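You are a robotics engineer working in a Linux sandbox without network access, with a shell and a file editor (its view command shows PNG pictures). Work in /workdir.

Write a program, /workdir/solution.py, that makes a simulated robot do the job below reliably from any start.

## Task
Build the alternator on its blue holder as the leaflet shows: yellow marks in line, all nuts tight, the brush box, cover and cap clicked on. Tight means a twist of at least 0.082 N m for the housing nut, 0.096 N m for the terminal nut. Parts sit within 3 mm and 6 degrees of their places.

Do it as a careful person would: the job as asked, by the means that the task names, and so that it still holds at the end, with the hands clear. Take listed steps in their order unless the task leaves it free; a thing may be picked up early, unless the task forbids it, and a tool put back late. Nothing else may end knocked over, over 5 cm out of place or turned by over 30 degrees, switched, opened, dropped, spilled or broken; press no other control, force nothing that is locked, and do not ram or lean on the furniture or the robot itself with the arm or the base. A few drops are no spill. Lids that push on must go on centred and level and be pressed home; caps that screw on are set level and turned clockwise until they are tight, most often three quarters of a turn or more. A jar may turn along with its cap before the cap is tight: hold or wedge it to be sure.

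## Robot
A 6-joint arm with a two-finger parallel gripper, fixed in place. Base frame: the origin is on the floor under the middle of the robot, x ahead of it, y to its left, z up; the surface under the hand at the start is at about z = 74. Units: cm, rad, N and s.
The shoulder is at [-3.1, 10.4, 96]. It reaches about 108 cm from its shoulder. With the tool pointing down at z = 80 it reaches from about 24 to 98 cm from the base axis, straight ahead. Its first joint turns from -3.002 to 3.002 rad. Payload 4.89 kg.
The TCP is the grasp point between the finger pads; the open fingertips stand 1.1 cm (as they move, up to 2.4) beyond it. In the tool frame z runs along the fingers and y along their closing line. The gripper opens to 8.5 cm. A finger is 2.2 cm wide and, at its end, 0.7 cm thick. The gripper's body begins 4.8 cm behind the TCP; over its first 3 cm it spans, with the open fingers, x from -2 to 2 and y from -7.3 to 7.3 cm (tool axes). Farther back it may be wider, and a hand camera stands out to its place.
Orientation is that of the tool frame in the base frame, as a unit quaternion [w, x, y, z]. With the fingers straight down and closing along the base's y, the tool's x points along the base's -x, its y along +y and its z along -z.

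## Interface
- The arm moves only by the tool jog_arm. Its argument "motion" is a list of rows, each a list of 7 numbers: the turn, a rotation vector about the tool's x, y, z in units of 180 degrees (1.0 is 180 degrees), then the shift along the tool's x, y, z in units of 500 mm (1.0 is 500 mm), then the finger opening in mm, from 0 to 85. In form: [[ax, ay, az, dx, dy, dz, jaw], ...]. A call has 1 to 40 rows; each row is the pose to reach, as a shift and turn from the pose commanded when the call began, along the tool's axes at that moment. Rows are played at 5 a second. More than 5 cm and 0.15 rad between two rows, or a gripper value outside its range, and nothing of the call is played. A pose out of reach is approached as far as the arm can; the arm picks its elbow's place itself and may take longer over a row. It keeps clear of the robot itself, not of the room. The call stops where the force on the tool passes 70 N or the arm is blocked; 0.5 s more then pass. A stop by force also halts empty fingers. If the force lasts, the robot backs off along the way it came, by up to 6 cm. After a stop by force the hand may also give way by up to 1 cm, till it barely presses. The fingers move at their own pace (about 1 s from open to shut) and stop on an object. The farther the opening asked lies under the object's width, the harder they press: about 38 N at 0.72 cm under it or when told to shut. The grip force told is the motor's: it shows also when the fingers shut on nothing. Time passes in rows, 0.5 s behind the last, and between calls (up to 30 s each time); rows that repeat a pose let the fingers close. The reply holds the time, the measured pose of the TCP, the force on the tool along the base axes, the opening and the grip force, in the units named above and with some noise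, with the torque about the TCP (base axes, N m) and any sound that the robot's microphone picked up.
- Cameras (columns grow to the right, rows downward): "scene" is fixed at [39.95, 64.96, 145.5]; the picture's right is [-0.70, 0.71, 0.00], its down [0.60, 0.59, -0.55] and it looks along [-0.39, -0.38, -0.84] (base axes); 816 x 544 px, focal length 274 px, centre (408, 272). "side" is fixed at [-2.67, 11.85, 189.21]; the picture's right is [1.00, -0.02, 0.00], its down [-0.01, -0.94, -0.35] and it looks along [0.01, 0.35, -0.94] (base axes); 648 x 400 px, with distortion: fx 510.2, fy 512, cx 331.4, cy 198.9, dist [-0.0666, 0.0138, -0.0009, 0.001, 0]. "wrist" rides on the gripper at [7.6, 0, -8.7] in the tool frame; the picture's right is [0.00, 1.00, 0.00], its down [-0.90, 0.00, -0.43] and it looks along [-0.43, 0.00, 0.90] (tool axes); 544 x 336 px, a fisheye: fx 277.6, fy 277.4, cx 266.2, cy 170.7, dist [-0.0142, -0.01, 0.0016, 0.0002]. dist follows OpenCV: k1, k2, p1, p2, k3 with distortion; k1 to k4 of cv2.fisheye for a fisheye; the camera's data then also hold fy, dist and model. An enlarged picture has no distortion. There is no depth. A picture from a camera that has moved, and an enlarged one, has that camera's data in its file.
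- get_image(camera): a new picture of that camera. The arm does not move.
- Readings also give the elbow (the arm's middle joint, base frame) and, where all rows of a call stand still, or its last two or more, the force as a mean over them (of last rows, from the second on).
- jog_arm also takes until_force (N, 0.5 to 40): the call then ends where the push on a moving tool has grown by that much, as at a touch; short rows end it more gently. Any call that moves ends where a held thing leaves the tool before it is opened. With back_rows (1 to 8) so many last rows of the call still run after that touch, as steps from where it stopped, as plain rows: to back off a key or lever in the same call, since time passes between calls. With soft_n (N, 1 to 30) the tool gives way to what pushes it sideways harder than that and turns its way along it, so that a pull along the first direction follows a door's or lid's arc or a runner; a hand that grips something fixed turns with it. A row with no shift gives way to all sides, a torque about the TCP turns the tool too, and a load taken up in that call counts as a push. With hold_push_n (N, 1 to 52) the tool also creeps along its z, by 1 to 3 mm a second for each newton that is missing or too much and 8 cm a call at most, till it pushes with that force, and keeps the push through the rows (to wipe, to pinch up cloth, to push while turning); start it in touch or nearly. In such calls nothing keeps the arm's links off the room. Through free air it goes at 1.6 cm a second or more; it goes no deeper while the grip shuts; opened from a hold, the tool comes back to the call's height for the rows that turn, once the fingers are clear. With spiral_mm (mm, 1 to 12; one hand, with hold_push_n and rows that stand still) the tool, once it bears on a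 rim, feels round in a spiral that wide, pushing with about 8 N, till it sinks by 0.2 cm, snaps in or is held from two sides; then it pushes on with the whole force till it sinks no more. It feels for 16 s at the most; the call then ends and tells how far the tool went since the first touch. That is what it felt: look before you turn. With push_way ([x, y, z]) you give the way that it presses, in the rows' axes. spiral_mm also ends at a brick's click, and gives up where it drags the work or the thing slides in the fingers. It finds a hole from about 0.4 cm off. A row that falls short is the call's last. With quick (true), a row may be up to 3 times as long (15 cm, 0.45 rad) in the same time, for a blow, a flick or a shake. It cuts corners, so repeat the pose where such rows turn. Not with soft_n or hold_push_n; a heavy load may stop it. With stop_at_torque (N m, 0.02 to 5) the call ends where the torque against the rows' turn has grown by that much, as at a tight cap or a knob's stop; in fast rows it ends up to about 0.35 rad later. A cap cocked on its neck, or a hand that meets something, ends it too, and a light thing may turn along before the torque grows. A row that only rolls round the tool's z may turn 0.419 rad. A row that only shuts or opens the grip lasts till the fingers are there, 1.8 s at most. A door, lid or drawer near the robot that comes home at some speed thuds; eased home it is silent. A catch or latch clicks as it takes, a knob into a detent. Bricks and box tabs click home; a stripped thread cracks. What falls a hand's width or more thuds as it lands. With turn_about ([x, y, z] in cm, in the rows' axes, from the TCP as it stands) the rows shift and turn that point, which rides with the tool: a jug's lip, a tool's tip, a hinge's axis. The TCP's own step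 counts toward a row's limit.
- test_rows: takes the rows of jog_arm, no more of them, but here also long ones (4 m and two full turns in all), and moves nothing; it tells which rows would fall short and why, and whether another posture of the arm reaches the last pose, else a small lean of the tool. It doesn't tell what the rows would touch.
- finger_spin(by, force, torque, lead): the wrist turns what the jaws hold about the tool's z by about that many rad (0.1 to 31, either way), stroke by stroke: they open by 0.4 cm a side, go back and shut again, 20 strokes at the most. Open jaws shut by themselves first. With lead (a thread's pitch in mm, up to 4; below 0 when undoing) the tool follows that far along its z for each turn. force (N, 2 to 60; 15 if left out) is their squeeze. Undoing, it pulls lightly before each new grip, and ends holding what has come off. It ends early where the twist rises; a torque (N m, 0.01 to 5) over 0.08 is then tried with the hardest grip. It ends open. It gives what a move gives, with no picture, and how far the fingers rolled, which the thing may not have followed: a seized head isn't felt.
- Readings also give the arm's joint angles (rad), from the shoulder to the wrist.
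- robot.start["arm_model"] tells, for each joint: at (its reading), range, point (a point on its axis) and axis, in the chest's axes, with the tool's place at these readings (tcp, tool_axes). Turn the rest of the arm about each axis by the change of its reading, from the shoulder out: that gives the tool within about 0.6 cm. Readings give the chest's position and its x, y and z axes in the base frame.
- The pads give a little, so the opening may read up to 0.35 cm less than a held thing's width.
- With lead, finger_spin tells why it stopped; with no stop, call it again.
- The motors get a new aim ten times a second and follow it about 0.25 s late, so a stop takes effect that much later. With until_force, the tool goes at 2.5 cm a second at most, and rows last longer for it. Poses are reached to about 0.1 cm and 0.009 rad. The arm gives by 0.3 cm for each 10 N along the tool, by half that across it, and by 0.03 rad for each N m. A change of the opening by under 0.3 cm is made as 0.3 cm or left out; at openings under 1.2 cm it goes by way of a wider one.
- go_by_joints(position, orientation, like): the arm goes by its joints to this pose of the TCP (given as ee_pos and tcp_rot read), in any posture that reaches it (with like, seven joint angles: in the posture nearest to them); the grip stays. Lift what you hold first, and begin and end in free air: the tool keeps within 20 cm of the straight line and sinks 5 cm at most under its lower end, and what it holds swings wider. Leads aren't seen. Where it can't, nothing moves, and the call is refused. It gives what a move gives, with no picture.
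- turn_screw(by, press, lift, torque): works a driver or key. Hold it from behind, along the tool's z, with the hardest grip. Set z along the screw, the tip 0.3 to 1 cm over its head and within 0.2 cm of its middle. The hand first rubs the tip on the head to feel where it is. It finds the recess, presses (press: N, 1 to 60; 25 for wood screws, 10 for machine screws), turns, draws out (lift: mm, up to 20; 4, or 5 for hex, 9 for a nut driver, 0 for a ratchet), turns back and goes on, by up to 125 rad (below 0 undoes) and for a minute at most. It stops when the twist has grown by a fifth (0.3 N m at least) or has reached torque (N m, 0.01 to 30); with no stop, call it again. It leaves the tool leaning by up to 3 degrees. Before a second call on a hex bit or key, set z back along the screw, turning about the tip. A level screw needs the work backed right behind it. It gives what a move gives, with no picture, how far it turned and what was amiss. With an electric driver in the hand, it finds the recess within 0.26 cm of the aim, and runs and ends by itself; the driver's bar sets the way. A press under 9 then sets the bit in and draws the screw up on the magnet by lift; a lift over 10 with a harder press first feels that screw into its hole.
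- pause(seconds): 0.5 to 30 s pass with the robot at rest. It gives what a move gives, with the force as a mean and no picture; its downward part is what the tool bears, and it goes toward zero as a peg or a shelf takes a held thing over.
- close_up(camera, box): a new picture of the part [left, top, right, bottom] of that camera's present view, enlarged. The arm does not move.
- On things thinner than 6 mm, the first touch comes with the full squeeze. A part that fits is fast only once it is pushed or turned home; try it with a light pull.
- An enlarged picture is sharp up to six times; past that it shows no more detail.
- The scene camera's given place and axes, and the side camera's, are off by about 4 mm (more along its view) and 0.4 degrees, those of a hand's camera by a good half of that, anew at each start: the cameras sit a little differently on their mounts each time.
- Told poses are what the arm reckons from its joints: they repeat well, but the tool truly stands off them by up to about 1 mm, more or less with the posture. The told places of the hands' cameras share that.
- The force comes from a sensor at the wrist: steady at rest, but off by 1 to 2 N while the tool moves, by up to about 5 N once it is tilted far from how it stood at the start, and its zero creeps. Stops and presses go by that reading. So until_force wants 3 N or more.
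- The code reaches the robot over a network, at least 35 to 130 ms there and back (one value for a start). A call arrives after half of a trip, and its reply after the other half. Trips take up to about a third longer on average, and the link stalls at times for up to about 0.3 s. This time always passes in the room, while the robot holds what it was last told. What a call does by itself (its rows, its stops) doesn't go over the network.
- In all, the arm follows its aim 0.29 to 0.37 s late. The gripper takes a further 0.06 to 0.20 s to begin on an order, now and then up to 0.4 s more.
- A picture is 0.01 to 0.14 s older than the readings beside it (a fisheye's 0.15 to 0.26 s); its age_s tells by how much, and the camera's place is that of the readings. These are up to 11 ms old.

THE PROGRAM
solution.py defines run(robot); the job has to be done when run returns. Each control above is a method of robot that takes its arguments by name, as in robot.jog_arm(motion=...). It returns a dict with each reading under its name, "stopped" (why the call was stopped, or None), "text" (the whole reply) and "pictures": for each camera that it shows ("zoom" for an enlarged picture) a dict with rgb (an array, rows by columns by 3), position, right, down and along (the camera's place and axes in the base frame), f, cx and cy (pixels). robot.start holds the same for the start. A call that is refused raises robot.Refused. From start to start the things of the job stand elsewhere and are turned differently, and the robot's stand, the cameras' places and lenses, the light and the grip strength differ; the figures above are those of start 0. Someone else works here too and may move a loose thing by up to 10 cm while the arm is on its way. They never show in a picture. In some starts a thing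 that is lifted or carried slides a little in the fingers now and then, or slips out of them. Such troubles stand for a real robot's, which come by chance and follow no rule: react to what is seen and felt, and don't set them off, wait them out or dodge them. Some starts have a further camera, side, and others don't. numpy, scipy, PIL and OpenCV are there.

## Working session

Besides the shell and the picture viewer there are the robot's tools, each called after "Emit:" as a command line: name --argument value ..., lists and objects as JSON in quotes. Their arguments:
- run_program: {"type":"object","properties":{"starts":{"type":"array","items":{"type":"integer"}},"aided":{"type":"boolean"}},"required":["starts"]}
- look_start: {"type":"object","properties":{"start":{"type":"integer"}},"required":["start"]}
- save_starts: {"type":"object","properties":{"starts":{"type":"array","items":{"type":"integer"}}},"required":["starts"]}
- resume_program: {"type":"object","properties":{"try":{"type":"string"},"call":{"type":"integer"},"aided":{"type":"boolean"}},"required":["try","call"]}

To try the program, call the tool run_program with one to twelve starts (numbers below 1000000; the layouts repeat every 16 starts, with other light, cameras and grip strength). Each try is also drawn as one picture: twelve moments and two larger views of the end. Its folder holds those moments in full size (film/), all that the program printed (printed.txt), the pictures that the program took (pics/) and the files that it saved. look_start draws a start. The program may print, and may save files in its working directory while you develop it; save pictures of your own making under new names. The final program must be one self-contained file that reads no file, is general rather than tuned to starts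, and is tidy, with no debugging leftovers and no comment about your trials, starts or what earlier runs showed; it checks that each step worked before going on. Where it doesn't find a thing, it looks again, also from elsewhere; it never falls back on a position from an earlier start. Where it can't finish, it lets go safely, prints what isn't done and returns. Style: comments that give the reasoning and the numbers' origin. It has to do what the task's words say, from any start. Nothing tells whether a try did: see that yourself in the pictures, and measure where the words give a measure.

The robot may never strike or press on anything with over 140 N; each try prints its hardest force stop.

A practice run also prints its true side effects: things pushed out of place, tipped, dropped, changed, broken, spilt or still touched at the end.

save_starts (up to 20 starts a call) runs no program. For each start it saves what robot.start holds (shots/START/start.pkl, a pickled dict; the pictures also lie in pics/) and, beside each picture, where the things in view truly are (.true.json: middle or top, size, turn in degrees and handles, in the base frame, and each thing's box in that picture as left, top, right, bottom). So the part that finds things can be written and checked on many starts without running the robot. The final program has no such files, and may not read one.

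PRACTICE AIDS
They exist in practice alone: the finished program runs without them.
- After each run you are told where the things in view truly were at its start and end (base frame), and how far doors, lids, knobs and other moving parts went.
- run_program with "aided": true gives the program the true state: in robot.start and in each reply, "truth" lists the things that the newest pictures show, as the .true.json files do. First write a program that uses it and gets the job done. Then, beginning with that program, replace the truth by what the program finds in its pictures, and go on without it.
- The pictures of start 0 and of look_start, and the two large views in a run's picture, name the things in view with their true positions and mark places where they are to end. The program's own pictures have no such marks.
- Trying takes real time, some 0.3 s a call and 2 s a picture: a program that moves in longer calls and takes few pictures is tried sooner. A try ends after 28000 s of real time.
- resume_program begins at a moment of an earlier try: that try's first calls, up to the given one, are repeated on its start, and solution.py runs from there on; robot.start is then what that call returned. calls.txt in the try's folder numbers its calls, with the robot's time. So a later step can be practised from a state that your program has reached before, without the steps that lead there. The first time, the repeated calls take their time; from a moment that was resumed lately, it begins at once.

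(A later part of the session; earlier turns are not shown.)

```bash
cd /workdir; cat src/c_wmap.py src/e_part.py
```

```text
# ------------------------------------------------------------------------------------------
# The bench from above: colours tell where to look for each part, and what stands in the way
# ------------------------------------------------------------------------------------------

LOG = []  #D
WOOD, GREY, PALE, DARK, BRASS, COPPER, RED, BLUE = range(8)

# For each part, plainest first: the height of its face, the radius from which on the bench is
# bare, and rings round its axis: (colour, inner radius, outer radius, share of that colour).
LOOKS = {
    "slip ring housing": (3.5, 7.2, [(PALE, 1.2, 5.3, 1.0)]),
    "drive end housing": (2.5, 7.2, [(PALE, 1.0, 5.3, 0.7)]),
    "cover": (3.5, 6.2, [(DARK, 0.0, 5.1, 0.9)]),
    "stator": (4.2, 6.0, [(COPPER, 3.95, 4.6, 0.8)]),
    "rectifier": (1.0, 5.4, [(GREY, 2.4, 4.6, 0.5), (RED, 2.6, 3.6, 0.1), (WOOD, 0.0, 1.8, 0.8)]),
    "rotor": (8.3, 4.8, [(GREY, 0.0, 3.6, 1.0), (DARK, 2.4, 3.6, 0.25)]),
    "regulator": (1.0, 2.5, [(BLUE, 0.0, 1.7, 0.5)]),
    "bush": (1.8, 1.9, [(RED, 0.0, 0.9, 1.0)]),
    "brush box": (1.8, 3.3, [(COPPER, 0.0, 1.2, 1.0)]),
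    "large bearing": (1.0, 2.5, [(GREY, 0.8, 1.7, 1.0), (DARK, 1.1, 1.4, 0.3), (PALE, 0.8, 1.7, 0.15)]),
    "sleeve": (0.8, 2.4, [(GREY, 1.0, 1.6, 0.7)]),
    "small bearing": (0.8, 2.1, [(RED, 0.7, 1.3, 0.7)]),
    "housing nut": (0.8, 1.5, [(BRASS, 0.0, 0.7, 0.55)]),
    "cap": (1.0, 1.6, [(DARK, 0.0, 0.7, 0.8)]),
    "terminal nut": (0.8, 1.6, [(COPPER, 0.0, 0.8, 0.3)]),
}
TOPPLED_LOOKS = {**LOOKS, "rotor": (5.0, 8.0, [(GREY, 0.0, 2.8, 1.0)])}


def tints(view):
    """Red over green, blue over green and brightness, as logarithms: a cast only shifts them."""
    logs = np.log(cv2.GaussianBlur(view.rgb.astype(np.float32), (0, 0), 0.8) + 6)
    return np.dstack([logs[..., 0] - logs[..., 1], logs[..., 2] - logs[..., 1], logs[..., 1]])


def wood_tint(views, spots):
    """Most of the spots are bare bench, so their median is the wood."""
    return np.median(np.vstack([view.sample(tints(view), spots[None])[view.shows(spots[None])]
                                for view in views]), axis=0)


def colour_maps(view, wood):
    """How far each pixel is of each colour, from 0 to 255.  Sheen pales a colour but keeps its hue."""
    red, blue, light = (tints(view) - wood).transpose(2, 0, 1)
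    bare = np.hypot(red, blue) < 0.06
    light = light - (np.median(light[bare]) if bare.mean() > 0.02 else 0)     # exposure varies
    red, blue = red + 0.165, blue - 0.185                                       # wood against steel
    depth, hue = np.hypot(red, blue), np.degrees(np.arctan2(-blue, red))

    def of_hue(middle, half, least):
        return ramp(np.abs(hue - middle), half + 5, half - 3) * ramp(depth, 0.7 * least, least)

    # Where red is overexposed, copper turns yellow.
    unclipped = ramp(cv2.GaussianBlur(view.rgb[..., 0], (0, 0), 0.8).astype(np.float32), 240, 220)

    # Seen from straight above, copper gleams in the wood's own colour, but brighter than its grain gets.
    coarse = np.clip(128 + 80 * light[::4, ::4], 0, 255).astype(np.uint8)
    around = cv2.resize(cv2.medianBlur(coarse, 15), light.shape[::-1]) / 80 - 1.6
    gleam = ramp(light - around, 0.12, 0.2) * of_hue(47, 16, 0.12)
    grey = ramp(depth, 0.13, 0.08)
    # Wooden blocks are of a deeper colour than the bench, or brighter for their depth.
    bench = of_hue(47, 14, 0.12) * ramp(depth + 0.22 * np.maximum(light, -0.2), 0.41, 0.36)
    maps = [bench * (1 - gleam), grey, grey * ramp(light, -0.25, 0.1), grey * ramp(light, 0.0, -0.25),
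            of_hue(80, 16, 0.25) * unclipped, np.maximum(of_hue(42, 16, 0.48), 0.5 * gleam),
            of_hue(0, 16, 0.22), of_hue(-125, 35, 0.25)]
    return np.dstack([np.uint8(255 * share) for share in maps])


def blue_spots(pictures, shoulder, height):
    """Places within reach where a fixed camera shows a blue patch amid wood, the likeliest first."""
    grid = np.arange(-100.0, 100.0)
    points = np.dstack([*np.meshgrid(grid, grid), np.full((200, 200), height + 1.5)])
    away = np.linalg.norm((points - shoulder)[..., :2], axis=2)
    score = np.zeros(away.shape)
    for name in set(pictures) - {"wrist"}:
        view = View(pictures[name])
        red, green, blue = np.log(view.sample(view.rgb, points).astype(np.float32) + 8).transpose(2, 0, 1)
        shown = view.shows(points).astype(np.float32)
        patch = cv2.GaussianBlur(shown * (blue - red > 0.35) * (blue - green > 0.08), (0, 0), 4)
        wood = cv2.GaussianBlur(shown * (red - blue > 0.15) * (red > green), (0, 0), 12)
        score += patch * (0.05 + wood) * (away > 35) * (away < 90)
    while score.max() > 0.04:
        best = points[np.unravel_index(score.argmax(), score.shape)]
        yield best - 1.5 * UP
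        score[np.linalg.norm(points - best, axis=2) < 14] = 0


class Chart:
    """Views from several places, laid over one another in the holder's frame."""

    CELL = 0.2

    def __init__(self, views, frame, spots, wood):
        self.views, self.frame = views, frame
        self.colours = [colour_maps(view, wood) for view in views]
        self.bare = [cv2.erode(cv2.medianBlur(np.ascontiguousarray(colours[..., WOOD]), 5), np.ones((7, 7)))
                     for colours in self.colours]
        spots = frame.into(spots)
        self.low, self.high = np.round(spots.min(0)) - 12, np.round(spots.max(0)) + 12
        self.planes = {}
        self.tops = self.carve()
        # The leaflet, with its pictures of parts, and the wall are all that is both tall and wide.
        tall = cv2.morphologyEx((self.tops > 25).astype(np.uint8), cv2.MORPH_OPEN, np.ones((3, 3)))
        _, labels, stats, _ = cv2.connectedComponentsWithStats(tall)
        self.walls = (tall > 0) & (stats[labels, cv2.CC_STAT_AREA] > 150)
        self.from_walls = cv2.resize(cv2.distanceTransform((~self.walls).astype(np.uint8), cv2.DIST_L2, 5),
                                     self.grid(0.0, self.CELL).shape[1::-1])

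    def grid(self, z, cell):
        x, y = np.meshgrid(*(np.arange(a + cell / 2, b, cell) for a, b in zip(self.low[:2], self.high[:2])))
        return self.frame.out(np.dstack([x, y, np.full(x.shape, z)]))

    def plane(self, z):
        """The mean colours at a height, and where any of the views shows bare bench through it."""
        if z not in self.planes:
            points = self.grid(z, self.CELL)
            total, weights, empty = np.zeros((*points.shape[:2], 8), np.float32), 0.01, 0
            for view, colours, bare in zip(self.views, self.colours, self.bare):
                way = view.camera.p - points
                weight = np.float32(view.shows(points) * way[..., 2] ** 2 / (way ** 2).sum(2))
                total += weight[..., None] * np.dstack([view.sample(colours[..., k:k + 4], points) for k in (0, 4)])
                weights += weight
                empty = np.maximum(empty, view.sample(bare, points) * (weight > 0))
            self.planes[z] = np.uint8(total / weights[..., None]), empty
        return [image / np.float32(255) for image in self.planes[z]]

    def inside(self, circles, cell):
        """The cells of the grid that lie in any of the circles (x, y, radius)."""
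        mask = np.zeros(self.grid(0.0, cell).shape[:2], np.uint8)
        for x, y, radius in circles:
            middle = (self.frame.into([x, y, self.frame.p[2]]) - self.low)[:2] / cell - 0.5
            cv2.circle(mask, [int(v) for v in 16 * middle], int(16 * radius / cell), 1, -1, shift=4)
        return mask

    def ring_mean(self, image, inner, outer):
        steps = np.arange(-round(outer / self.CELL), round(outer / self.CELL) + 1) * self.CELL
        r = np.hypot(*np.meshgrid(steps, steps))
        ring = ((r >= inner) & (r <= outer)).astype(np.float32)
        return cv2.filter2D(image.astype(np.float32), -1, ring / ring.sum(), borderType=cv2.BORDER_CONSTANT)

    def likely_places(self, looks, taken):
        """The places whose colours suit a part's looks best, outside the taken circles (x, y, radius)."""
        z, clear, rings = looks
        colours, empty = self.plane(z)
        points = self.grid(0.0, self.CELL)
        known = self.inside(taken, self.CELL)
        # A part stands by itself, and no view sees the bench through its face.
        around = self.ring_mean(np.maximum(np.maximum(empty, known), 0.5 * (self.from_walls < 1.5)), clear, clear + 0.8)
        score = (self.from_walls > 0.6 * clear) * (1 - known) * ramp(around, *((0.2, 0.5) if clear > 4 else (0.6, 0.9)))
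        score *= ramp(self.ring_mean(1 - empty, *rings[0][1:3]), 0.2, 0.7 * rings[0][3] + 0.2)
        for colour, inner, outer, share in rings:
            mean = self.ring_mean(colours[..., colour] * (1 - known * (z < 5)), inner, outer)
            score *= ramp(mean, 0, share) * (0.95 + 0.05 * mean)
        while score.max() > 0.1:
            best = np.unravel_index(score.argmax(), score.shape)
            yield float(score[best]), points[best]
            score[np.linalg.norm(points - points[best], axis=2) < max(2.0, rings[0][2])] = 0

    def pick(self, name, shapes, taken):
        """The best of a part's shapes and its pose, by colours and outline together; or no pose."""
        best, choice = 0.15, (shapes[0], None)
        for shape in shapes:
            looks = (TOPPLED_LOOKS if shape.tilt else LOOKS)[name]
            # The grey floor along the bench's edge yields many false places for the grey parts.
            for colours, place in itertools.islice(self.likely_places(looks, taken), 40):
                if colours > best:
                    outline, pose = self.check(shape, place)
                    LOG.append((name, shape.tilt, colours, outline, place.copy()))  #D
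                    if outline > 0.45 and colours * outline > best:
                        best, choice = colours * outline, (shape, pose)
        return choice

    def check(self, shape, place):
        """Fits an outline near a place, in the best views of it."""
        points = place + shape.points
        views = [view for view in self.views if view.shows(points).mean() > 0.85]
        views = sorted(views, key=lambda view: norm((view.camera.p - place)[:2]))[:3]
        if not views:
            return 0.0, None
        reach = 0.6 + 0.2 * np.abs(shape.points[:, :2]).max()
        poses = [fit(shape, pose, views[:1], shape.on_bench) for pose in search(shape, views[0], place, reach, 2)]
        # The views disagree by a few mm until the camera is calibrated, so each fits on its own.
        scores = [np.mean([support(shape, fit(shape, pose, [view], shape.on_bench, (0.3, 0.15, 0.08)), view)
                           for view in views]) for pose in poses]
        return max(scores), poses[int(np.argmax(scores))]

    def carve(self):
        """How high things stand on each square cm: all room is free through which bare wood shows."""
        layers = [self.grid(z, 1.0) for z in np.arange(0.5, 28.0)]
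        free, shown = np.zeros(np.shape(layers)[:3], bool), False
        for view, bare in zip(self.views, self.bare):
            for k, layer in enumerate(layers):
                free[k] |= view.shows(layer) & (view.sample(bare, layer) > 0.8 * 255)
            shown |= view.shows(layers[0], 12)
        shown = cv2.erode(shown.astype(np.uint8), np.ones((5, 5)))
        tops = (np.cumprod(~free, axis=0).sum(0) * shown).astype(np.uint8)
        # Brown pictures on the leaflet pass for wood and cut slits into it; those are filled.
        return np.where(tops > 0, cv2.morphologyEx(tops, cv2.MORPH_CLOSE, np.ones((5, 5))), 0)

    def block(self):
        """The columns of the wooden block for the rotor, if it shows.  Carving makes it thrice as tall as it is."""
        feet, bulk = self.grid(0.0, 1.0), cv2.blur(((self.tops > 3) & ~self.walls).astype(np.float32), (9, 9))
        for _ in range(8):
            place = feet[np.unravel_index(bulk.argmax(), bulk.shape)]
            score, pose = self.check(SHAPES["block"], place)
            if score > 0.8:
                say("block", self.frame.into(pose.p), score)  #D
                return SHAPES["block"].columns(pose)
            bulk[np.linalg.norm(feet - place, axis=2) < 5] = 0
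        return np.zeros((0, 4))

    def obstacles(self, known):
        """Columns for all that stands outside the known circles.  Mere fringes of those are dropped."""
        block = self.block()
        rest = (self.tops > 0) * (1 - self.inside(np.vstack([known, block[:, :3] + [0, 0, 1.2]]), 1.0))
        rest = (rest > 0) & (cv2.dilate(cv2.erode(rest, np.ones((2, 2))), np.ones((3, 3))) > 0)
        feet, tops = self.grid(0.0, 1.0), self.tops.astype(float)
        # No wood shows above the leaflet, so its slope is added here: it leans back by 30 degrees.
        y = self.frame.into(feet)[..., 1]
        behind = self.walls & (y > 0)
        if behind.any():
            fronts = np.where(behind, y, np.inf).min(0)[behind.any(0)]
            slope = 1.0 + 1.73 * np.maximum(y - np.percentile(fronts, 20), 0)
            near = (cv2.dilate(behind.astype(np.uint8), np.ones((1, 13))) > 0) & (slope > 1)
            tops = np.where(behind, slope, np.where(near, np.minimum(tops, slope), tops))
        return np.vstack([block, np.c_[feet[rest][:, :2], np.full(rest.sum(), 0.7), (feet[..., 2] + tops)[rest]]])
# ------------------------------------------------------------------------------------------
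# The parts: where the fingers take them and where they belong
# ------------------------------------------------------------------------------------------

class Grip:
    """Where the fingers take a part: its width there, their tips' height, and the hand's yaws."""

    def __init__(self, width, tips, yaws=(0.0,), at=(0, 0), spare=1.2):
        self.width, self.tips, self.yaws, self.at, self.spare = width, tips, yaws, at, spare

    def hand(self, yaw, lean=0.0):
        """The hand in the part's frame.  It leans about the closing line, so the pads stay flat on the part."""
        tips = hand_pose((*self.at, self.tips + 0.4 * abs(math.sin(lean))), yaw) @ Pose(R=turn([0, lean, 0]))
        # When leaning, the tips' low corner comes 0.4 cm from the part's middle, or it would miss a flat part.
        return tips @ Pose((0.7 * np.sign(lean), 0, -tip_reach(self.width)))


TERMINAL_WAY = math.atan2(TERMINAL[1], TERMINAL[0])
SQUARE = every(PI / 2)                      # between the four studs
PAST_TERMINAL = every(PI, TERMINAL_WAY)     # the hand's narrow side towards the terminal stud

# The first grip is the one to build with; the others serve to fetch a part from an awkward place.
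GRIPS = {
    "drive end housing": [Grip(4.5, 0.65, SQUARE, spare=1.0), Grip(0.56, 7.0, every(PI / 6), STUDS[0]),
                          Grip(0.56, 7.0, every(PI / 6), STUDS[2])],
    "large bearing": [Grip(3.5, 0.45)],
    # Too wide to span.  Its weight prises the fingers off its wall unless they reach far down the core.
    "stator": [Grip(1.25, 1.15, every(PI), (0, 4.36), spare=1.4)],
    "rotor": [Grip(1.2, 9.9, spare=2.0)],
    "small bearing": [Grip(2.8, 0.2)],
    "sleeve": [Grip(3.3, 0.2)],
    "slip ring housing": [Grip(2.9, 3.7, PAST_TERMINAL), Grip(0.57, 6.5, every(PI / 12), TERMINAL, spare=1.6)],
    "housing nut": [Grip(1.19, 0.25, [PI / 2], spare=1.0), Grip(1.19, 0.65, [PI / 2], spare=0.8)],
    "regulator": [Grip(1.39, 0.25)],
    "rectifier": [Grip(1.68, 1.2, every(PI / 6), TERMINAL)],
    "brush box": [Grip(3.7, 1.0, every(PI), (0, -0.71)),
                  Grip(2.28, 0.4, np.add.outer(every(PI, PI / 2), [-0.4, -0.2, 0, 0.2, 0.4]).ravel(), spare=1.0)],
    "cover": [Grip(3.37, 3.55, PAST_TERMINAL), Grip(3.37, 3.55, every(PI / 12))],
    "bush": [Grip(2.08, 1.65)],
    "terminal nut": [Grip(1.41, 0.45, [PI / 2], spare=1.0)],          # high, to clear the cover's boss
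    "cap": [Grip(1.49, 0.4)],
}

# A toppled part is taken across its axis: its width there, and how far that is from its foot.
TOPPLED_GRIPS = {"rotor": (1.2, 12.0), "housing nut": (1.37, 0.55), "bush": (2.08, 1.9),
                 "terminal nut": (1.63, 0.45), "cap": (1.49, 0.8)}

# Where each part belongs: the height of its foot over the holder's, its place, how it may be
# turned (for round parts: the hand's yaw), and from how high above it is lowered.
SEATS = {
    "drive end housing": (3.55, (0, 0), [0.0], 3.0),
    "large bearing": (4.05, (0, 0), SQUARE, 2.0),
    "stator": (5.55, (0, 0), SQUARE, 8.5),
    "rotor": (1.05, (0, 0), SQUARE, 9.0),
    "small bearing": (10.5, (0, 0), SQUARE, 5.0),
    "sleeve": (10.55, (0, 0), SQUARE, 5.0),
    "slip ring housing": (8.47, (0, 0), [0.0], 7.0),
    "housing nut": (12.02, None, None, 3.0),
    "regulator": (12.03, REGULATOR_AT, every(PI), 1.8),
    "rectifier": (12.03, (0, 0), [0.0], 8.2),
    "brush box": (13.1, (0, 0), [0.0], 2.6),
    "cover": (12.03, (0, 0), [0.0], 4.2),
    "bush": (13.9, TERMINAL, PAST_TERMINAL, 6.2),
    "terminal nut": (16.23, TERMINAL, None, 4.0),
    "cap": (17.42, TERMINAL, PAST_TERMINAL, 3.0),
}


class Part:
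    def __init__(self, name, pose=None):
        self.name, self.pose = name, pose
        self.shape = SHAPES[name]
        self.built = False
        self.stud, self.tight = None, False     # of a nut
        self.missed = []                        # places where a close look did not find it

    def grips(self):
        if not self.shape.tilt:
            return GRIPS[self.name]
        width, along = TOPPLED_GRIPS[self.name]
        x, _, z = self.shape.rest.out([0, 0, along])
        return [Grip(width, max(0.15, z - 1.0), every(PI), (x, 0), spare=1.6)]

    def in_the_way(self, grip, points):
        """Whether the part's own studs, or the body of a toppled rotor, would meet those points of the hand."""
        own = SHAPES[self.name].columns(Pose())
        if self.shape.tilt:
            return gap(self.shape.rest.into(points), own[own[:, 2] > 2]) < 0.2
        return gap(points, own[(own[:, 3] > grip.tips + 3) & (np.linalg.norm(own[:, :2] - grip.at, axis=1) > 1)]) < 0.4

    def columns(self):
        return self.shape.columns(self.pose)

    def footprint(self, margin):
        """Circles round it.  The taller it is, the farther its image spreads in slanting views."""
        columns = self.columns()
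        return np.c_[columns[:, :2], columns[:, 2] + margin + 0.15 * np.minimum(columns[:, 3] - self.pose.p[2], 5)]

    def alike(self):
        """All the poses in which it stands just the same."""
        return [self.pose @ Pose.level((0, 0, 0), a) for a in every(self.shape.period or PI / 12)]

    def stand_ins(self):
        """Level poses about the middle of a small part that lies at a slant, each with what speaks against it.

        Upright fingers can pinch it as if it lay so; best low down, and along the line about which it tilts."""
        if self.shape.period or self.shape.size > 2.5 or self.pose.tilt < 0.08:
            return []
        half = self.shape.height / 2
        return [(Pose.level(self.pose.out([0, 0, half]) + (up - half) * UP, a),
                 1.5 * up + 2 * abs(self.pose.R[:, 2] @ heading(a + PI / 2)))
                for up in (0.0, 0.15, 0.3, 0.45) for a in every(PI / 18)]
```

```bash
cd /workdir; cat src/d_arm.py
```

```text
# ------------------------------------------------------------------------------------------
# The arm: paths, guarded moves and the fingers
# ------------------------------------------------------------------------------------------

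WIDE_OPEN = 8.5
ROW_SHIFT, ROW_TURN = 4.5, 0.14     # a little under the 5 cm and 0.15 rad that a row may take
ROLL_LIMIT = 2.85                   # the last joint ends at 3.05 rad
HARD_GRIP = 0.8                     # this far under a thing's width the fingers press with all of 38 N
# The joints move in steps, so the readings scatter this much round the commanded pose.
SCATTER = np.diag([0.035, 0.035, 0.035, 0.0025, 0.0025, 0.004]) ** 2
LINK_SKIN = 5.0 * np.array([-UP] + [heading(a) - 0.5 * UP for a in every(PI / 3)])      # links are 9 cm thick


def hand_pose(p, yaw):
    """Fingers straight down.  The camera looks along heading(yaw); they close across it."""
    return Pose(p, turn(yaw * UP) @ np.diag([-1.0, 1.0, -1.0]))


def hand_yaw(pose):
    return Pose(R=pose.R * [-1, 1, -1]).yaw


@functools.lru_cache(maxsize=None)
def hand_points(opening, step=0.7):
    """Points all over fingers, knuckles, palm, wrist and what it carries, in the tool frame."""
    tip, half = tip_reach(opening), opening / 2

    def steps(a, b):
        return np.linspace(a, b, 1 + math.ceil(abs(b - a) / step))

    def frame(x0, x1, y0, y1, z):
        return ([(x, y, z) for x in steps(x0, x1) for y in (y0, y1, -y0, -y1)]
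                + [(x, side * y, z) for x in (x0, x1) for y in steps(y0, y1) for side in (-1, 1)])

    # Cuts through a finger, from its root to its tip: z, half its width, its inner and outer y.
    cuts = np.array([(-9.5, 2.0, 0.0, 5.5), (-6.2, 2.0, 0.0, 6.3 + half / 4), (tip - 4.6, 2.0, half, half + 3.1),
                     (tip - 4.0, 2.0, half, half + 2.6), (tip - 3.4, 1.4, half, half + 2.0),
                     (tip - 2.2, 1.1, half, half + 1.0), (tip, 1.1, half, half + 0.8)])
    points = []
    for z in np.r_[steps(-9.5, tip), cuts[:, 0]]:
        wide, inner, outer = (np.interp(z, cuts[:, 0], cuts[:, k]) for k in (1, 2, 3))
        points += frame(-wide, wide, inner, outer, z)
    for z, r in ((-6.5, 3.8), (-9.0, 4.0), (-12.0, 4.6), (-16.0, 5.0), (-20.0, 5.5), (-25.0, 6.5)):
        points += [r * heading(a / r) + z * UP for a in steps(0, 2 * PI * r)]
    for z in (-7.8, -12.0):     # the camera on its bracket, and the box opposite to it
        points += [(x, y, z) for x in steps(3.7, 10.4) for y in steps(-2.6, 2.6)]
        points += [(x, y, z) for x in steps(-5.7, -3.7) for y in steps(-1.9, 1.9)]
    return np.unique(np.round(points, 2), axis=0)


def beside(points, columns):
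    """The columns (x, y, radius, top) near the points, and each point's distance from their walls."""
    low, high, reach = points[:, :2].min(0), points[:, :2].max(0), columns[:, 2:3] + 2.0
    near = ((columns[:, :2] > low - reach) & (columns[:, :2] < high + reach)).all(1)
    columns = columns[near & (columns[:, 3] > points[:, 2].min() - 2.0)]
    return columns, cdist(points[:, :2], columns[:, :2]) - columns[:, 2]


def gap(points, columns):
    """How near the points come to any of the columns, up to 2 cm."""
    columns, aside = beside(points, columns)
    return float(np.maximum(aside, points[:, 2:] - columns[:, 3]).min(initial=2.0))


def lift_needed(points, columns):
    """How far the points must rise to pass the columns by 2 cm."""
    columns, aside = beside(points, columns)
    return float((columns[:, 3] + 2.0 - points[:, 2:])[aside < 2.0].max(initial=0.0))


class Arm:
    def __init__(self, robot):
        self.robot = robot
        self.snapped = False                            # whether a click was heard since this was cleared
        self.read(robot.start)
        self.aim, self.doubt = self.tool, SCATTER       # the commanded pose, and its covariance
        self.jaw = WIDE_OPEN                            # the opening asked for
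        self.shoulder = np.array(robot.start["chest position"]) + robot.start["arm_model"]["point"][0]

    def read(self, reply):
        w, x, y, z = reply["tcp_rot"]
        self.tool = Pose(reply["ee_pos"], Rotation.from_quat([x, y, z, w]).as_matrix())
        self.opening = reply["grip_width"]
        self.force = np.array(reply.get("mean force", reply["ft_force"]), float)
        self.torque = np.array(reply["wrist_torque"], float)
        self.stopped = reply["stopped"] or ""
        self.snapped |= "snap" in str(reply.get("heard", ""))
        self.heard = str(reply.get("heard", ""))  #D
        self.short = any(key.startswith("out of reach") for key in reply)

    # From the arm model: the wrist's centre lies 24.2 cm behind the TCP, 13.33 cm beside the
    # arm's plane and 9.97 cm from the forearm's end; upper arm and forearm are 42.5 and 39.2 cm long.

    def _wrist(self, p, way):
        """For fingers at p that point along `way`: the tool's x at no roll, and the forearm's end."""
        wrist = p - 24.2 * way - self.shoulder
        first = math.atan2(wrist[1], wrist[0]) - math.asin(min(1.0, 13.33 / norm(wrist[:2])))
        across = heading(first + PI / 2)
        link = np.cross(across, way)
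        link /= norm(link)
        return link, wrist + 9.97 * link - 13.33 * across

    def roll(self, pose):
        """The last joint's angle at that pose."""
        link, _ = self._wrist(pose.p, pose.R[:, 2])
        return math.atan2(np.cross(link, pose.R[:, 0]) @ pose.R[:, 2], link @ pose.R[:, 0])

    def rolled(self, p, roll, way=-UP):
        x = turn(roll * way) @ self._wrist(np.asarray(p, float), way)[0]
        return Pose(p, np.array([x, np.cross(way, x), way]).T)

    def spare_reach(self, pose):
        return 80.5 - norm(self._wrist(pose.p, pose.R[:, 2])[1])

    def links(self, pose):
        """Points on the underside of wrist and forearm, which hang low when the hand leans."""
        link, end = self._wrist(pose.p, pose.R[:, 2])
        wrist, across = pose.out([0, 0, -24.2]) - self.shoulder, np.cross(UP, end) / norm(end[:2])
        along = (norm(end) ** 2 + 42.5 ** 2 - 39.2 ** 2) / (2 * norm(end))
        elbow = (along * end + math.sqrt(max(0.0, 42.5 ** 2 - along ** 2)) * np.cross(end, across)) / norm(end)
        axis = np.vstack([np.linspace(wrist - 2 * link, wrist + 9.97 * link, 4),
                          np.linspace(wrist + 9.97 * link, end - 2 * across, 5), np.linspace(end, elbow, 10)])
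        return (self.shoulder + axis[:, None] + LINK_SKIN).reshape(-1, 3)

    def reaches(self, pose):
        return self.spare_reach(pose) > 0 and abs(self.roll(pose)) < ROLL_LIMIT

    def polar(self, p):
        x, y, _ = p - self.shoulder
        return math.hypot(x, y), math.atan2(y, x)

    def _rows(self, poses, jaws):
        back = self.aim.inverse()
        steps = [back @ pose for pose in poses]
        return [[*map(float, rotvec(step.R) / PI), *map(float, step.p / 50), 10.0 * float(jaw)]
                for step, jaw in zip(steps, jaws)]

    def _track(self, aim):
        """Rows count from the commanded pose, which is not told: a Kalman filter follows it."""
        swing = np.eye(6)
        swing[:3, 3:] = np.cross(np.eye(3), aim.p - self.aim.p).T
        self.aim, self.doubt = aim, swing @ self.doubt @ swing.T + 0.03 * SCATTER
        if norm(self.force[:2]) < 2.5 and self.force[2] < 3.0:      # nothing bends the arm
            gain = self.doubt @ np.linalg.inv(self.doubt + SCATTER)
            step = gain @ np.r_[self.tool.p - aim.p, rotvec(self.tool.R @ aim.R.T)]
            self.aim = Pose(aim.p + step[:3], turn(step[3:]) @ aim.R)
            self.doubt = self.doubt - gain @ self.doubt

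    def _lose_track(self):
        """After the robot has steered by itself.  It gives by 0.03 cm for each newton."""
        self.aim, self.doubt = self.tool.shifted(-0.03 * max(self.force[2], 0) * UP), 25 * SCATTER

    def _send(self, poses, jaws, **how):
        self.read(self.robot.jog_arm(motion=self._rows(poses, jaws), **how))
        way = poses[-1].p - self.aim.p
        if "on the row's line" in self.stopped and norm(way) > 0.01:
            self._track(Pose(self.aim.p + way * ((self.tool.p - self.aim.p) @ way) / (way @ way), poses[-1].R))
        elif self.stopped or self.short or "hold_push_n" in how:
            self._lose_track()
        else:
            self._track(poses[-1])
        return not (self.stopped or self.short)

    def play(self, poses, **how):
        """Plays poses as rows.  Tells whether all were played."""
        while poses:
            poses = self.line(self.aim, poses[0], 4.95, 0.149) + poses[1:]
            if not self._send(poses[:40], [self.jaw] * 40, **how):
                return False
            poses = poses[40:]
        return True

    @staticmethod
    def line(start, goal, shift=ROW_SHIFT, angle=ROW_TURN):
        way, spin = goal.p - start.p, rotvec(goal.R @ start.R.T)
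        n = max(1, math.ceil(norm(way) / shift), math.ceil(norm(spin) / angle))
        return [Pose(start.p + way * k / n, turn(spin * k / n) @ start.R) for k in range(1, n + 1)]

    def move(self, goal, shift=ROW_SHIFT):
        """Straight through free air."""
        self.follow(self.line(self.aim, goal, shift))

    def feel(self, goal, force=5.0, shift=0.25):
        """Straight to the goal or to a touch.  Tells whether it got there."""
        return self.play(self.line(self.aim, goal, shift, 0.05), until_force=force)

    def press(self, force, rows=6, **how):
        self.play([self.aim] * rows, hold_push_n=force, **how)

    def rest(self, seconds=0.5):
        self.read(self.robot.pause(seconds=seconds))

    def fingers(self, opening):
        self.jaw = min(WIDE_OPEN, max(0.0, opening))
        self.play([self.aim] * 2)

    @staticmethod
    def rolls(start, angle):
        """Rows that only roll, and so may turn by 0.419 rad each.  Clockwise from above is positive."""
        n = max(1, math.ceil(abs(angle) / 0.41))
        return [start @ Pose.level((0, 0, 0), angle * k / n) for k in range(1, n + 1)]

    def stroke(self, angle, **how):
        """Rolls with the fingers shut.  Tells whether it went all the way."""
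        return self._send(self.rolls(self.aim, angle), [self.jaw] * 40, **how)

    def regrip(self, goal, wide, tight):
        """Opens, shifts and rolls to the goal, and shuts again."""
        roll = self.roll(self.aim)
        start = self.rolled(goal.p, roll)
        rolls = self.rolls(start, self.roll(goal) - roll)
        self.jaw = tight
        # The arm follows 0.3 s late: one row at rest lets it arrive before the fingers do.
        return self._send([self.aim, start] + rolls + [rolls[-1]] * 2, [wide] * (len(rolls) + 3) + [tight])

    def route(self, goal, columns, points, near, far, swing):
        """A path round the base, between the radii near and far, that rises just enough to clear the columns.

        A far end is left or approached at a slant, by that swing in bearing."""
        ends = []
        for pose in (self.aim, goal):
            r, bearing = self.polar(pose.p)
            ends.append(np.r_[r, bearing, self.roll(pose), turn(-bearing * UP) @ pose.R[:, 2]])
        out = [np.r_[np.clip(end[0], near, far), end[1] + swing * (end[0] > far), end[2:]] for end in ends]
        track = [ends[0]]
        for a, b in zip([ends[0]] + out, out + [ends[1]]):
            change = np.abs(b - a)
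            n = math.ceil(max(math.hypot(change[0], change[1] * max(a[0], b[0])) / 3.2,
                              (abs(b[1] - a[1] - b[2] + a[2]) + norm(change[3:])) / 0.125) - 1e-6)
            track += [a + (b - a) * k / n for k in range(1, n + 1)]
        poses = []
        for r, bearing, roll, *way in track:
            p = (self.shoulder + r * heading(bearing)) * [1, 1, 0] + min(self.aim.p[2], goal.p[2]) * UP
            pose = self.rolled(p, roll, turn(bearing * UP) @ way / norm(way))
            poses.append(pose.raised(max(lift_needed(pose.out(points), columns),
                                         lift_needed(self.links(pose), columns) - 1.5)))
        need = np.array([self.aim.p[2]] + [pose.p[2] for pose in poses] + [goal.p[2]])
        # One hump; each height is taken a step early and left a step late, as the arm cuts corners.
        need = np.maximum(np.maximum(need[:-2], need[2:]), need[1:-1])
        heights = np.minimum(np.maximum.accumulate(need), np.maximum.accumulate(need[::-1])[::-1])
        path, last = [], self.aim
        for pose, z in zip(poses, heights):
            pose = pose.raised(z - pose.p[2])
            path += self.line(last, pose, 4.8, 0.145)
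            last = pose
        return path + self.line(last, goal, 3.0)

    def passable(self, path):
        """The stretch is reckoned here; whether the robot is in its own way, only the robot knows."""
        if min(map(self.spare_reach, path)) < -0.3:
            return False
        places = [self.polar(pose.p) for pose in path]
        if all(r > 52 and abs(bearing) < 2.4 for r, bearing in places) and all(pose.R[2, 2] < -0.99 for pose in path):
            return True
        rows = np.array(self._rows(path[::-math.ceil(len(path) / 40)][::-1], [self.jaw] * 40))
        # The test takes turns literally, so past 180 degrees they must go on instead of flipping over.
        for last, row in zip(rows, rows[1:]):
            if last[:3] @ row[:3] < -0.25:
                row[:3] *= 1 - 2 / norm(row[:3])
        return "would fall short" not in self.robot.test_rows(motion=rows.tolist())["text"]

    def plan(self, goal, columns, load=np.zeros((0, 3)), then=()):
        """A path to the goal from which the poses `then` can be reached too, or None."""
        points = np.vstack([hand_points(round(self.jaw, 1), 1.5), hand_points(round(self.opening, 1), 1.5), load])
        for detour in ((0, 200, 0), (45, 200, 0), (55, 200, 0), (50, 68, 0), (50, 68, 0.3), (50, 68, -0.3)):
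            path = self.route(goal, columns, points, *detour)
            if self.passable(path + list(then)):
                return path + [goal]
        return None

    def follow(self, path):
        if path is None:
            raise Trouble("there is no way for the arm")
        if not self.play(path):
            raise Trouble(f"the arm did not get through: {self.stopped or 'out of reach'}")


class Eye:
    """The wrist camera."""

    def __init__(self, robot, arm):
        self.robot, self.arm = robot, arm
        picture = robot.start["pictures"]["wrist"]
        self.lens = {key: picture[key] for key in ("f", "fy", "cx", "cy", "dist")}
        self.size = np.array(picture["rgb"].shape[1::-1])
        self.mount = arm.tool.inverse() @ camera_pose(picture)
        self.fix = Pose()

    def look(self, point, radius):
        """An enlarged picture of all that lies within `radius` of a point."""
        q = (self.arm.tool @ self.mount).into(point)
        off = math.atan2(norm(q[:2]), q[2])
        bent = off * (1 + sum(k * off ** (2 * n + 2) for n, k in enumerate(self.lens["dist"])))
        middle = bent * q[:2] / max(norm(q[:2]), 1e-9) * [self.lens["f"], self.lens["fy"]]
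        middle = np.clip(middle + [self.lens["cx"], self.lens["cy"]], 10, self.size - 10)
        # Past six times, an enlargement shows nothing more.
        half = max(self.lens["f"] * math.atan(radius / norm(q)), self.size[0] / 12)
        half = np.minimum(half, np.minimum(middle, self.size - middle))
        return self.enlarge([*(middle - half), *(middle + half)])

    def enlarge(self, box):
        picture = self.robot.close_up(camera="wrist", box=[int(round(v)) for v in box])["pictures"]["zoom"]
        return View(picture, self.arm.tool, self.arm.opening, self.fix)

    def look_around(self):
        """Two overlapping pictures of the upper two thirds of the view, which the fingers leave free."""
        width, height = self.size
        return [self.enlarge([width * left, 0, width * (left + 0.48), height * 0.68]) for left in (0.08, 0.43)]

    def takes_in(self, hand, points):
        """Which points `look_around` would show well from that pose of the hand."""
        x, y, z = (hand @ self.mount).into(points).T
        return (np.abs(x) < 0.72 * z) & (y > -0.58 * z) & (y < 0.08 * z)
```

```bash
cd /workdir; cat src/f_scout.py
```

```text
# ------------------------------------------------------------------------------------------
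# Scouting: the holder, the camera's true place, the parts and all else on the bench
# ------------------------------------------------------------------------------------------

SURVEY_HEIGHT = 34.0    # clear of the leaflet, which is 26 cm tall
LEAFLET_SAFE = 28.0


class Scout:
    """Arm and eye, with what they know of the bench."""

    def __init__(self, robot):
        self.robot = robot
        self.arm = Arm(robot)
        self.eye = Eye(robot, self.arm)
        self.bench = 74.0
        self.holder = Part("holder")
        self.parts = [Part(name) for name in LOOKS for _ in range(4 if name == "housing nut" else 1)]
        # Columns for all that is no part of this job.  Until it is charted, it may be anywhere.
        self.others = np.array([[0.0, 0.0, 200.0, self.bench + LEAFLET_SAFE]])
        self.spots = self.wood = None
        self.held = self.in_hand = None     # the part in the fingers, and its pose in the tool frame

    def standing(self, but=None):
        return [part for part in [self.holder] + self.parts if part.pose and part not in (but, self.held)]

    def columns(self, but=None):
        return np.vstack([self.others] + [part.columns() for part in self.standing(but)])

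    def obstacles(self):
        """The columns, and the bench itself as one more, which may be passed a little nearer."""
        return np.vstack([self.columns(), [0.0, 0.0, 200.0, self.bench - 0.5]])

    def plan(self, goal, then=()):
        load = self.in_hand.out(self.held.shape.underside()) if self.held else np.zeros((0, 3))
        # What slides in the fingers sags, the more the farther it sticks out.
        load = np.vstack([load, load + np.outer(0.5 * np.linalg.norm(load[:, :2], axis=1), UP)])
        # Someone may have moved a loose part by 10 cm: long ways keep that far from the tall ones if they can.
        doubts = [[*part.pose.p[:2], 16.0, part.pose.p[2] + part.shape.height] for part in self.standing()
                  if part.shape.height > 8 and not part.built and norm((goal.p - self.arm.aim.p)[:2]) > 20]
        return (doubts and self.arm.plan(goal, np.vstack([self.obstacles(), doubts]), load, then)
                or self.arm.plan(goal, self.obstacles(), load, then))

    def go(self, goal):
        self.arm.follow(self.plan(goal))

    def go_to_any(self, goals):
        """To the first of the goals that the arm has a way to.  Tells whether there was one."""
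        for goal in goals:
            path = self.arm.reaches(goal) and self.plan(goal)
            if path:
                self.arm.follow(path)
                return True
        return False

    def drawn_back(self, hand, opening=WIDE_OPEN):
        """The hand, drawn back along its fingers until it is 2 cm clear of everything."""
        points, columns = hand_points(round(opening, 1), 1.5), self.obstacles()
        for _ in range(30):
            if lift_needed(hand.out(points), columns) < 0.05:
                break
            hand = hand @ Pose((0, 0, -1.0))
        return hand

    def find_holder(self):
        arm, pictures = self.arm, self.robot.start["pictures"]
        for swing in (0.7, -1.4, 0.7):
            for spot in itertools.islice(blue_spots(pictures, arm.shoulder, self.bench), 3):
                hand = arm.rolled(spot + SURVEY_HEIGHT * UP, 1.3)
                if self.go_to_any([hand.shifted(4 * hand.R[:, 0])]):
                    view = self.eye.look(spot, 19)
                    score, pose = find(self.holder.shape, [view], spot, 8.0)
                    note("holder", self.holder, pose, view, score)  #D
                    if score > 0.6:
                        self.holder.pose = pose
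                        return
            # The arm itself may have hidden it from the fixed cameras.
            self.go_to_any([self.lookout(55, arm.polar(arm.tool.p)[1] + swing, 0.0)])
            pictures = {name: self.robot.get_image(camera=name)["pictures"][name] for name in pictures}
        raise Trouble("the blue holder was not found")

    def lookout(self, radius, bearing, roll):
        foot = (self.arm.shoulder + radius * heading(bearing)) * [1, 1, 0]
        return self.arm.rolled(foot + (self.bench + SURVEY_HEIGHT) * UP, roll)

    def look_over(self, spots, roll):
        """Views of all those spots of the bench, from as few places as will do."""
        arm = self.arm
        middle = arm.polar(spots.mean(0))[1]
        hands = [self.lookout(r, middle + a, roll) for r in (49, 58, 67, 76) for a in np.arange(-1.0, 1.01, 0.1)]
        sees = np.array([self.eye.takes_in(hand, spots) for hand in hands])
        chosen, todo = [], sees.any(0)
        while todo.sum() > 0.015 * len(spots):
            # Spots that few places show come first, or they would each need one of their own.
            best = np.argmax((sees[:, todo] / sees[:, todo].sum(0)).sum(1))
            chosen.append(hands[best])
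            todo &= ~sees[best]
        chosen.sort(key=lambda hand: arm.polar(hand.p)[1])
        if chosen and norm(chosen[0].p - arm.tool.p) > norm(chosen[-1].p - arm.tool.p):
            chosen.reverse()
        arm.jaw, views = WIDE_OPEN, []
        for hand in chosen:
            r, bearing = arm.polar(hand.p)
            if self.go_to_any([hand, self.lookout(r + 8, bearing, roll)]):
                views += self.eye.look_around()
        for k, view in enumerate(views): dump(f"s{CALLS[0]:04d}_{k:02d}", view)  #D
        if not views:
            raise Trouble("the bench could not be looked over")
        return views

    def taken(self, but=None):
        """Circles in which no missing part need be looked for."""
        # The rotor's body stands high enough for a small part to lie beneath it.
        return np.vstack([[[*self.holder.pose.out([x, 0, 0])[:2], 5.4] for x in (-4, 0, 4)]]
                         + [[[*part.pose.p[:2], 1.5]] if part.name == "rotor" else part.footprint(0.35)
                            for part in self.standing(but)])

    def read_bench(self, views):
        chart = Chart(views, self.holder.pose, self.spots, self.wood)
        for part in self.parts:
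            part.pose = None
        for part in self.parts:
            _, part.pose = chart.pick(part.name, [part.shape], self.taken())
        known = np.vstack([self.taken()] + [part.footprint(1.2) for part in self.standing()])
        others = chart.obstacles(known)
        # Beyond the bench's front edge no wood shows either, but nothing stands there.
        self.others = others[np.linalg.norm(others[:, :2] - self.arm.shoulder[:2], axis=1) > 24]
        say("missing", [part.name for part in self.parts if not part.pose])  #D

    def survey(self):
        self.find_holder()
        # The kit is laid out within an arm's length of its holder.
        spots = self.holder.pose.out([(x, y, 0) for x in range(-45, 46, 3) for y in range(-28, 31, 3)])
        self.spots = spots[[24 < self.arm.polar(spot)[0] < 104 for spot in spots]]
        views = self.look_over(self.spots, 1.3)
        self.wood = wood_tint(views, self.spots)
        self.read_bench(views)
        self.calibrate()
        for view in views:
            view.correct(self.eye.fix)
        self.read_bench(views)
        for part in self.parts:
            if not part.pose:       # if it stays hidden, it is looked for again when its turn comes
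                self.search_on_bench(part, self.spots)

    def perched(self, part):
        """Whether it lies on something else than the bare bench.  The holder's plate is 0.57 cm thick."""
        return part.pose.p[2] > self.bench + 0.45 or part.pose.tilt > 0.06

    def look_from_sides(self, point, radius, height):
        """Two pictures of a place, from opposite sides."""
        arm, views = self.arm, []
        arm.jaw = WIDE_OPEN
        for roll in sorted((-1.4, 1.4), key=lambda roll: abs(roll - arm.roll(arm.tool))):
            hand = arm.rolled([*point[:2], height], roll)
            if self.go_to_any([self.drawn_back(hand.shifted(-back * hand.R[:, 0])) for back in (3, 6, 0)]):
                arm.rest()
                views.append(self.eye.look(point, radius))
        return views

    def search_on_things(self, part, last):
        """Looks for a part on whatever stands under the pose from which it fell.  Tells whether it lies there."""
        size, columns = SHAPES[part.name].size, self.columns(but=part)
        under = columns[np.linalg.norm(columns[:, :2] - last.p[:2], axis=1) < columns[:, 2] + size + 2]
        top = min(under[:, 3].max(initial=0.0), last.p[2] + 0.3)
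        if top < self.bench + 0.3:
            return False
        part.pose = Pose.level([*last.p[:2], top], last.yaw)
        views = self.look_from_sides(np.r_[last.p[:2], (top + self.bench) / 2 + 1], 7 + size, top + 7 + 1.5 * size)
        for k, view in enumerate(views): dump(f"p{CALLS[0]:04d}_{k}", view, part=part.name, last=(last.p, last.R), heights=(self.bench, top))  #D
        twins = [other.pose.p for other in self.standing(part) if other.name == part.name]
        found = []
        for radius, shape in itertools.product((2.5, 7.0), postures(part.name, SLANTED)):
            if all(score < 0.65 for score, *_ in found):
                found += [(score, pose, shape) for score, pose in find_anyhow(shape, views, last, radius, (self.bench, top))
                          if all(norm(pose.p - p) > 1.0 for p in twins)]
        score, pose, shape = max(found, key=lambda entry: entry[0], default=(0.0, None, None))
        for k, view in enumerate(views): pose and note(f"perch{k}", type("P", (), dict(name=part.name, shape=shape)), pose, view, score, quiet=k)  #D
        if score < 0.35:
            return False
        views = self.look_from_sides(pose.out(shape.middle), size + 1.2, pose.p[2] + shape.height + 3 + 1.2 * size)
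        shape = shape if pose.tilt > 0.7 or shape.tilt else SHAPES[part.name]
        score, pose = best_of(shape, [fit(shape, pose.raised(high), views, (0.2, 0.2, 0.3, 0.1, 0.1, 0.1))
                                      for high in (0.0, 0.25, -0.25)], views)
        for k, view in enumerate(views): note(f"perchclose{k}", type("P", (), dict(name=part.name, shape=shape)), pose, view, score, quiet=k)  #D
        # The rings of the parts beneath lend a small outline up to 0.5 of false support, a large one far less.
        if score < (0.45 if size > 4 else 0.58):
            return False
        part.shape, part.pose = shape if shape.tilt else SHAPES[part.name], pose
        return True

    def search_on_bench(self, part, spots):
        """Looks for a part on those spots of the bench, from two sides.  Tells whether it lies there."""
        # A place that two close looks have refuted is not the part's, whatever it seems from afar.
        refuted = [[*p[:2], 1.5] for p in part.missed if sum(norm(p - q) < 1.5 for q in part.missed) > 1]
        taken, views = np.vstack([self.taken(but=part), *refuted]), []
        for roll in (-1.3, 1.3):
            views += self.look_over(spots, roll)
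            shape, pose = Chart(views, self.holder.pose, spots, self.wood).pick(part.name, postures(part.name), taken)
            say("search", part.name, shape.tilt, pose and (pose.p, pose.yaw))  #D
            if pose:
                charted, part.shape, part.pose = not part.pose, shape, pose
                if charted:     # as an unknown thing, which it is no longer
                    own = part.footprint(1.2)
                    self.others = self.others[(cdist(self.others[:, :2], own[:, :2]) > own[:, 2]).all(1)]
                return True
        return False

    def search_for(self, part):
        """Looks for a part that is not where it was: under that place, round it, then everywhere."""
        if part.pose:
            last, steps = part.pose, np.arange(-12.0, 12.1, 3.0)
            foot = last.p * [1, 1, 0] + self.bench * UP
            if self.perched(part) and self.search_on_things(part, last):
                return
            part.pose = Pose.level(foot, last.yaw)
            if self.search_on_bench(part, foot + [(x, y, 0) for x in steps for y in steps if math.hypot(x, y) < 13.5]):
                return
        if not (self.search_on_bench(part, self.spots) or self.search_on_things(part, self.holder.pose.raised(18))):
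            raise GiveUp(f"the {part.name} was not found")

    def calibrate(self):
        """Finds the holder's exact pose, and how the camera really sits on the hand."""
        arm, holder = self.arm, self.holder
        views = []
        # Opposite rolls tell the camera's offset, two heights its aim, two distances its roll.
        for roll, height, back in ((2.35, 12, 0), (0.8, 24, -4), (-0.8, 12, 4), (-2.35, 24, 2)):
            hand = arm.rolled(holder.pose.p + height * UP, roll)
            self.go(self.drawn_back(hand.shifted(hand.R[:, 0] * (back - 4))))
            arm.rest()
            views.append(self.eye.look(holder.pose.p + 3 * UP, 9.0))
        # Pictures do not tell the camera's height over the fingertips; a touch on the ring does.
        arm.jaw = 0.0
        around = np.vstack([self.columns(but=holder), holder.columns()[holder.columns()[:, 3] > self.bench + 3.7]])
        spots = [holder.pose @ hand_pose(3.48 * heading(a) + (3.52 + tip_reach(0)) * UP, yaw)
                 for a in every(PI / 4) for yaw in every(PI / 4)]
        spot = max(filter(arm.reaches, spots), key=lambda spot: gap(spot.out(hand_points(0.0)), around)
                   - 0.1 * abs(arm.roll(spot) - arm.roll(arm.tool)))
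        self.go(spot.raised(2.0))
        if arm.feel(spot.raised(-1.0), 4.0, 0.15):
            raise GiveUp("the holder's ring was not felt")
        self.bench = holder.pose.p[2] + arm.tool.p[2] - spot.p[2]
        arm.move(spot.raised(4.0))
        # Only its two unlike pins tell the holder's ends apart, so both ways round are tried.
        fits = []
        for flip in (0.0, PI):
            pose, fix = Pose.level([*holder.pose.p[:2], self.bench], holder.pose.yaw + flip), Pose()
            for view in views:
                view.correct(fix)
            for windows in ((0.8, 0.5, 0.3, 0.2, 0.12), (0.1, 0.07, 0.05, 0.04)):
                pose, fix = fit(holder.shape, pose, views, (1, 1, 0.01, 0.003, 0.003, 0.1), windows, fix=fix)
            fits.append((mean_support(holder.shape, pose, views), pose, fix))
        score, holder.pose, self.eye.fix = max(fits, key=lambda entry: entry[0])
        say("calibrated", [round(entry[0], 3) for entry in fits], holder.pose.p, holder.pose.yaw, self.eye.fix.p, rotvec(self.eye.fix.R))  #D
        if score < 0.5:
            raise GiveUp("the holder could not be measured")
```

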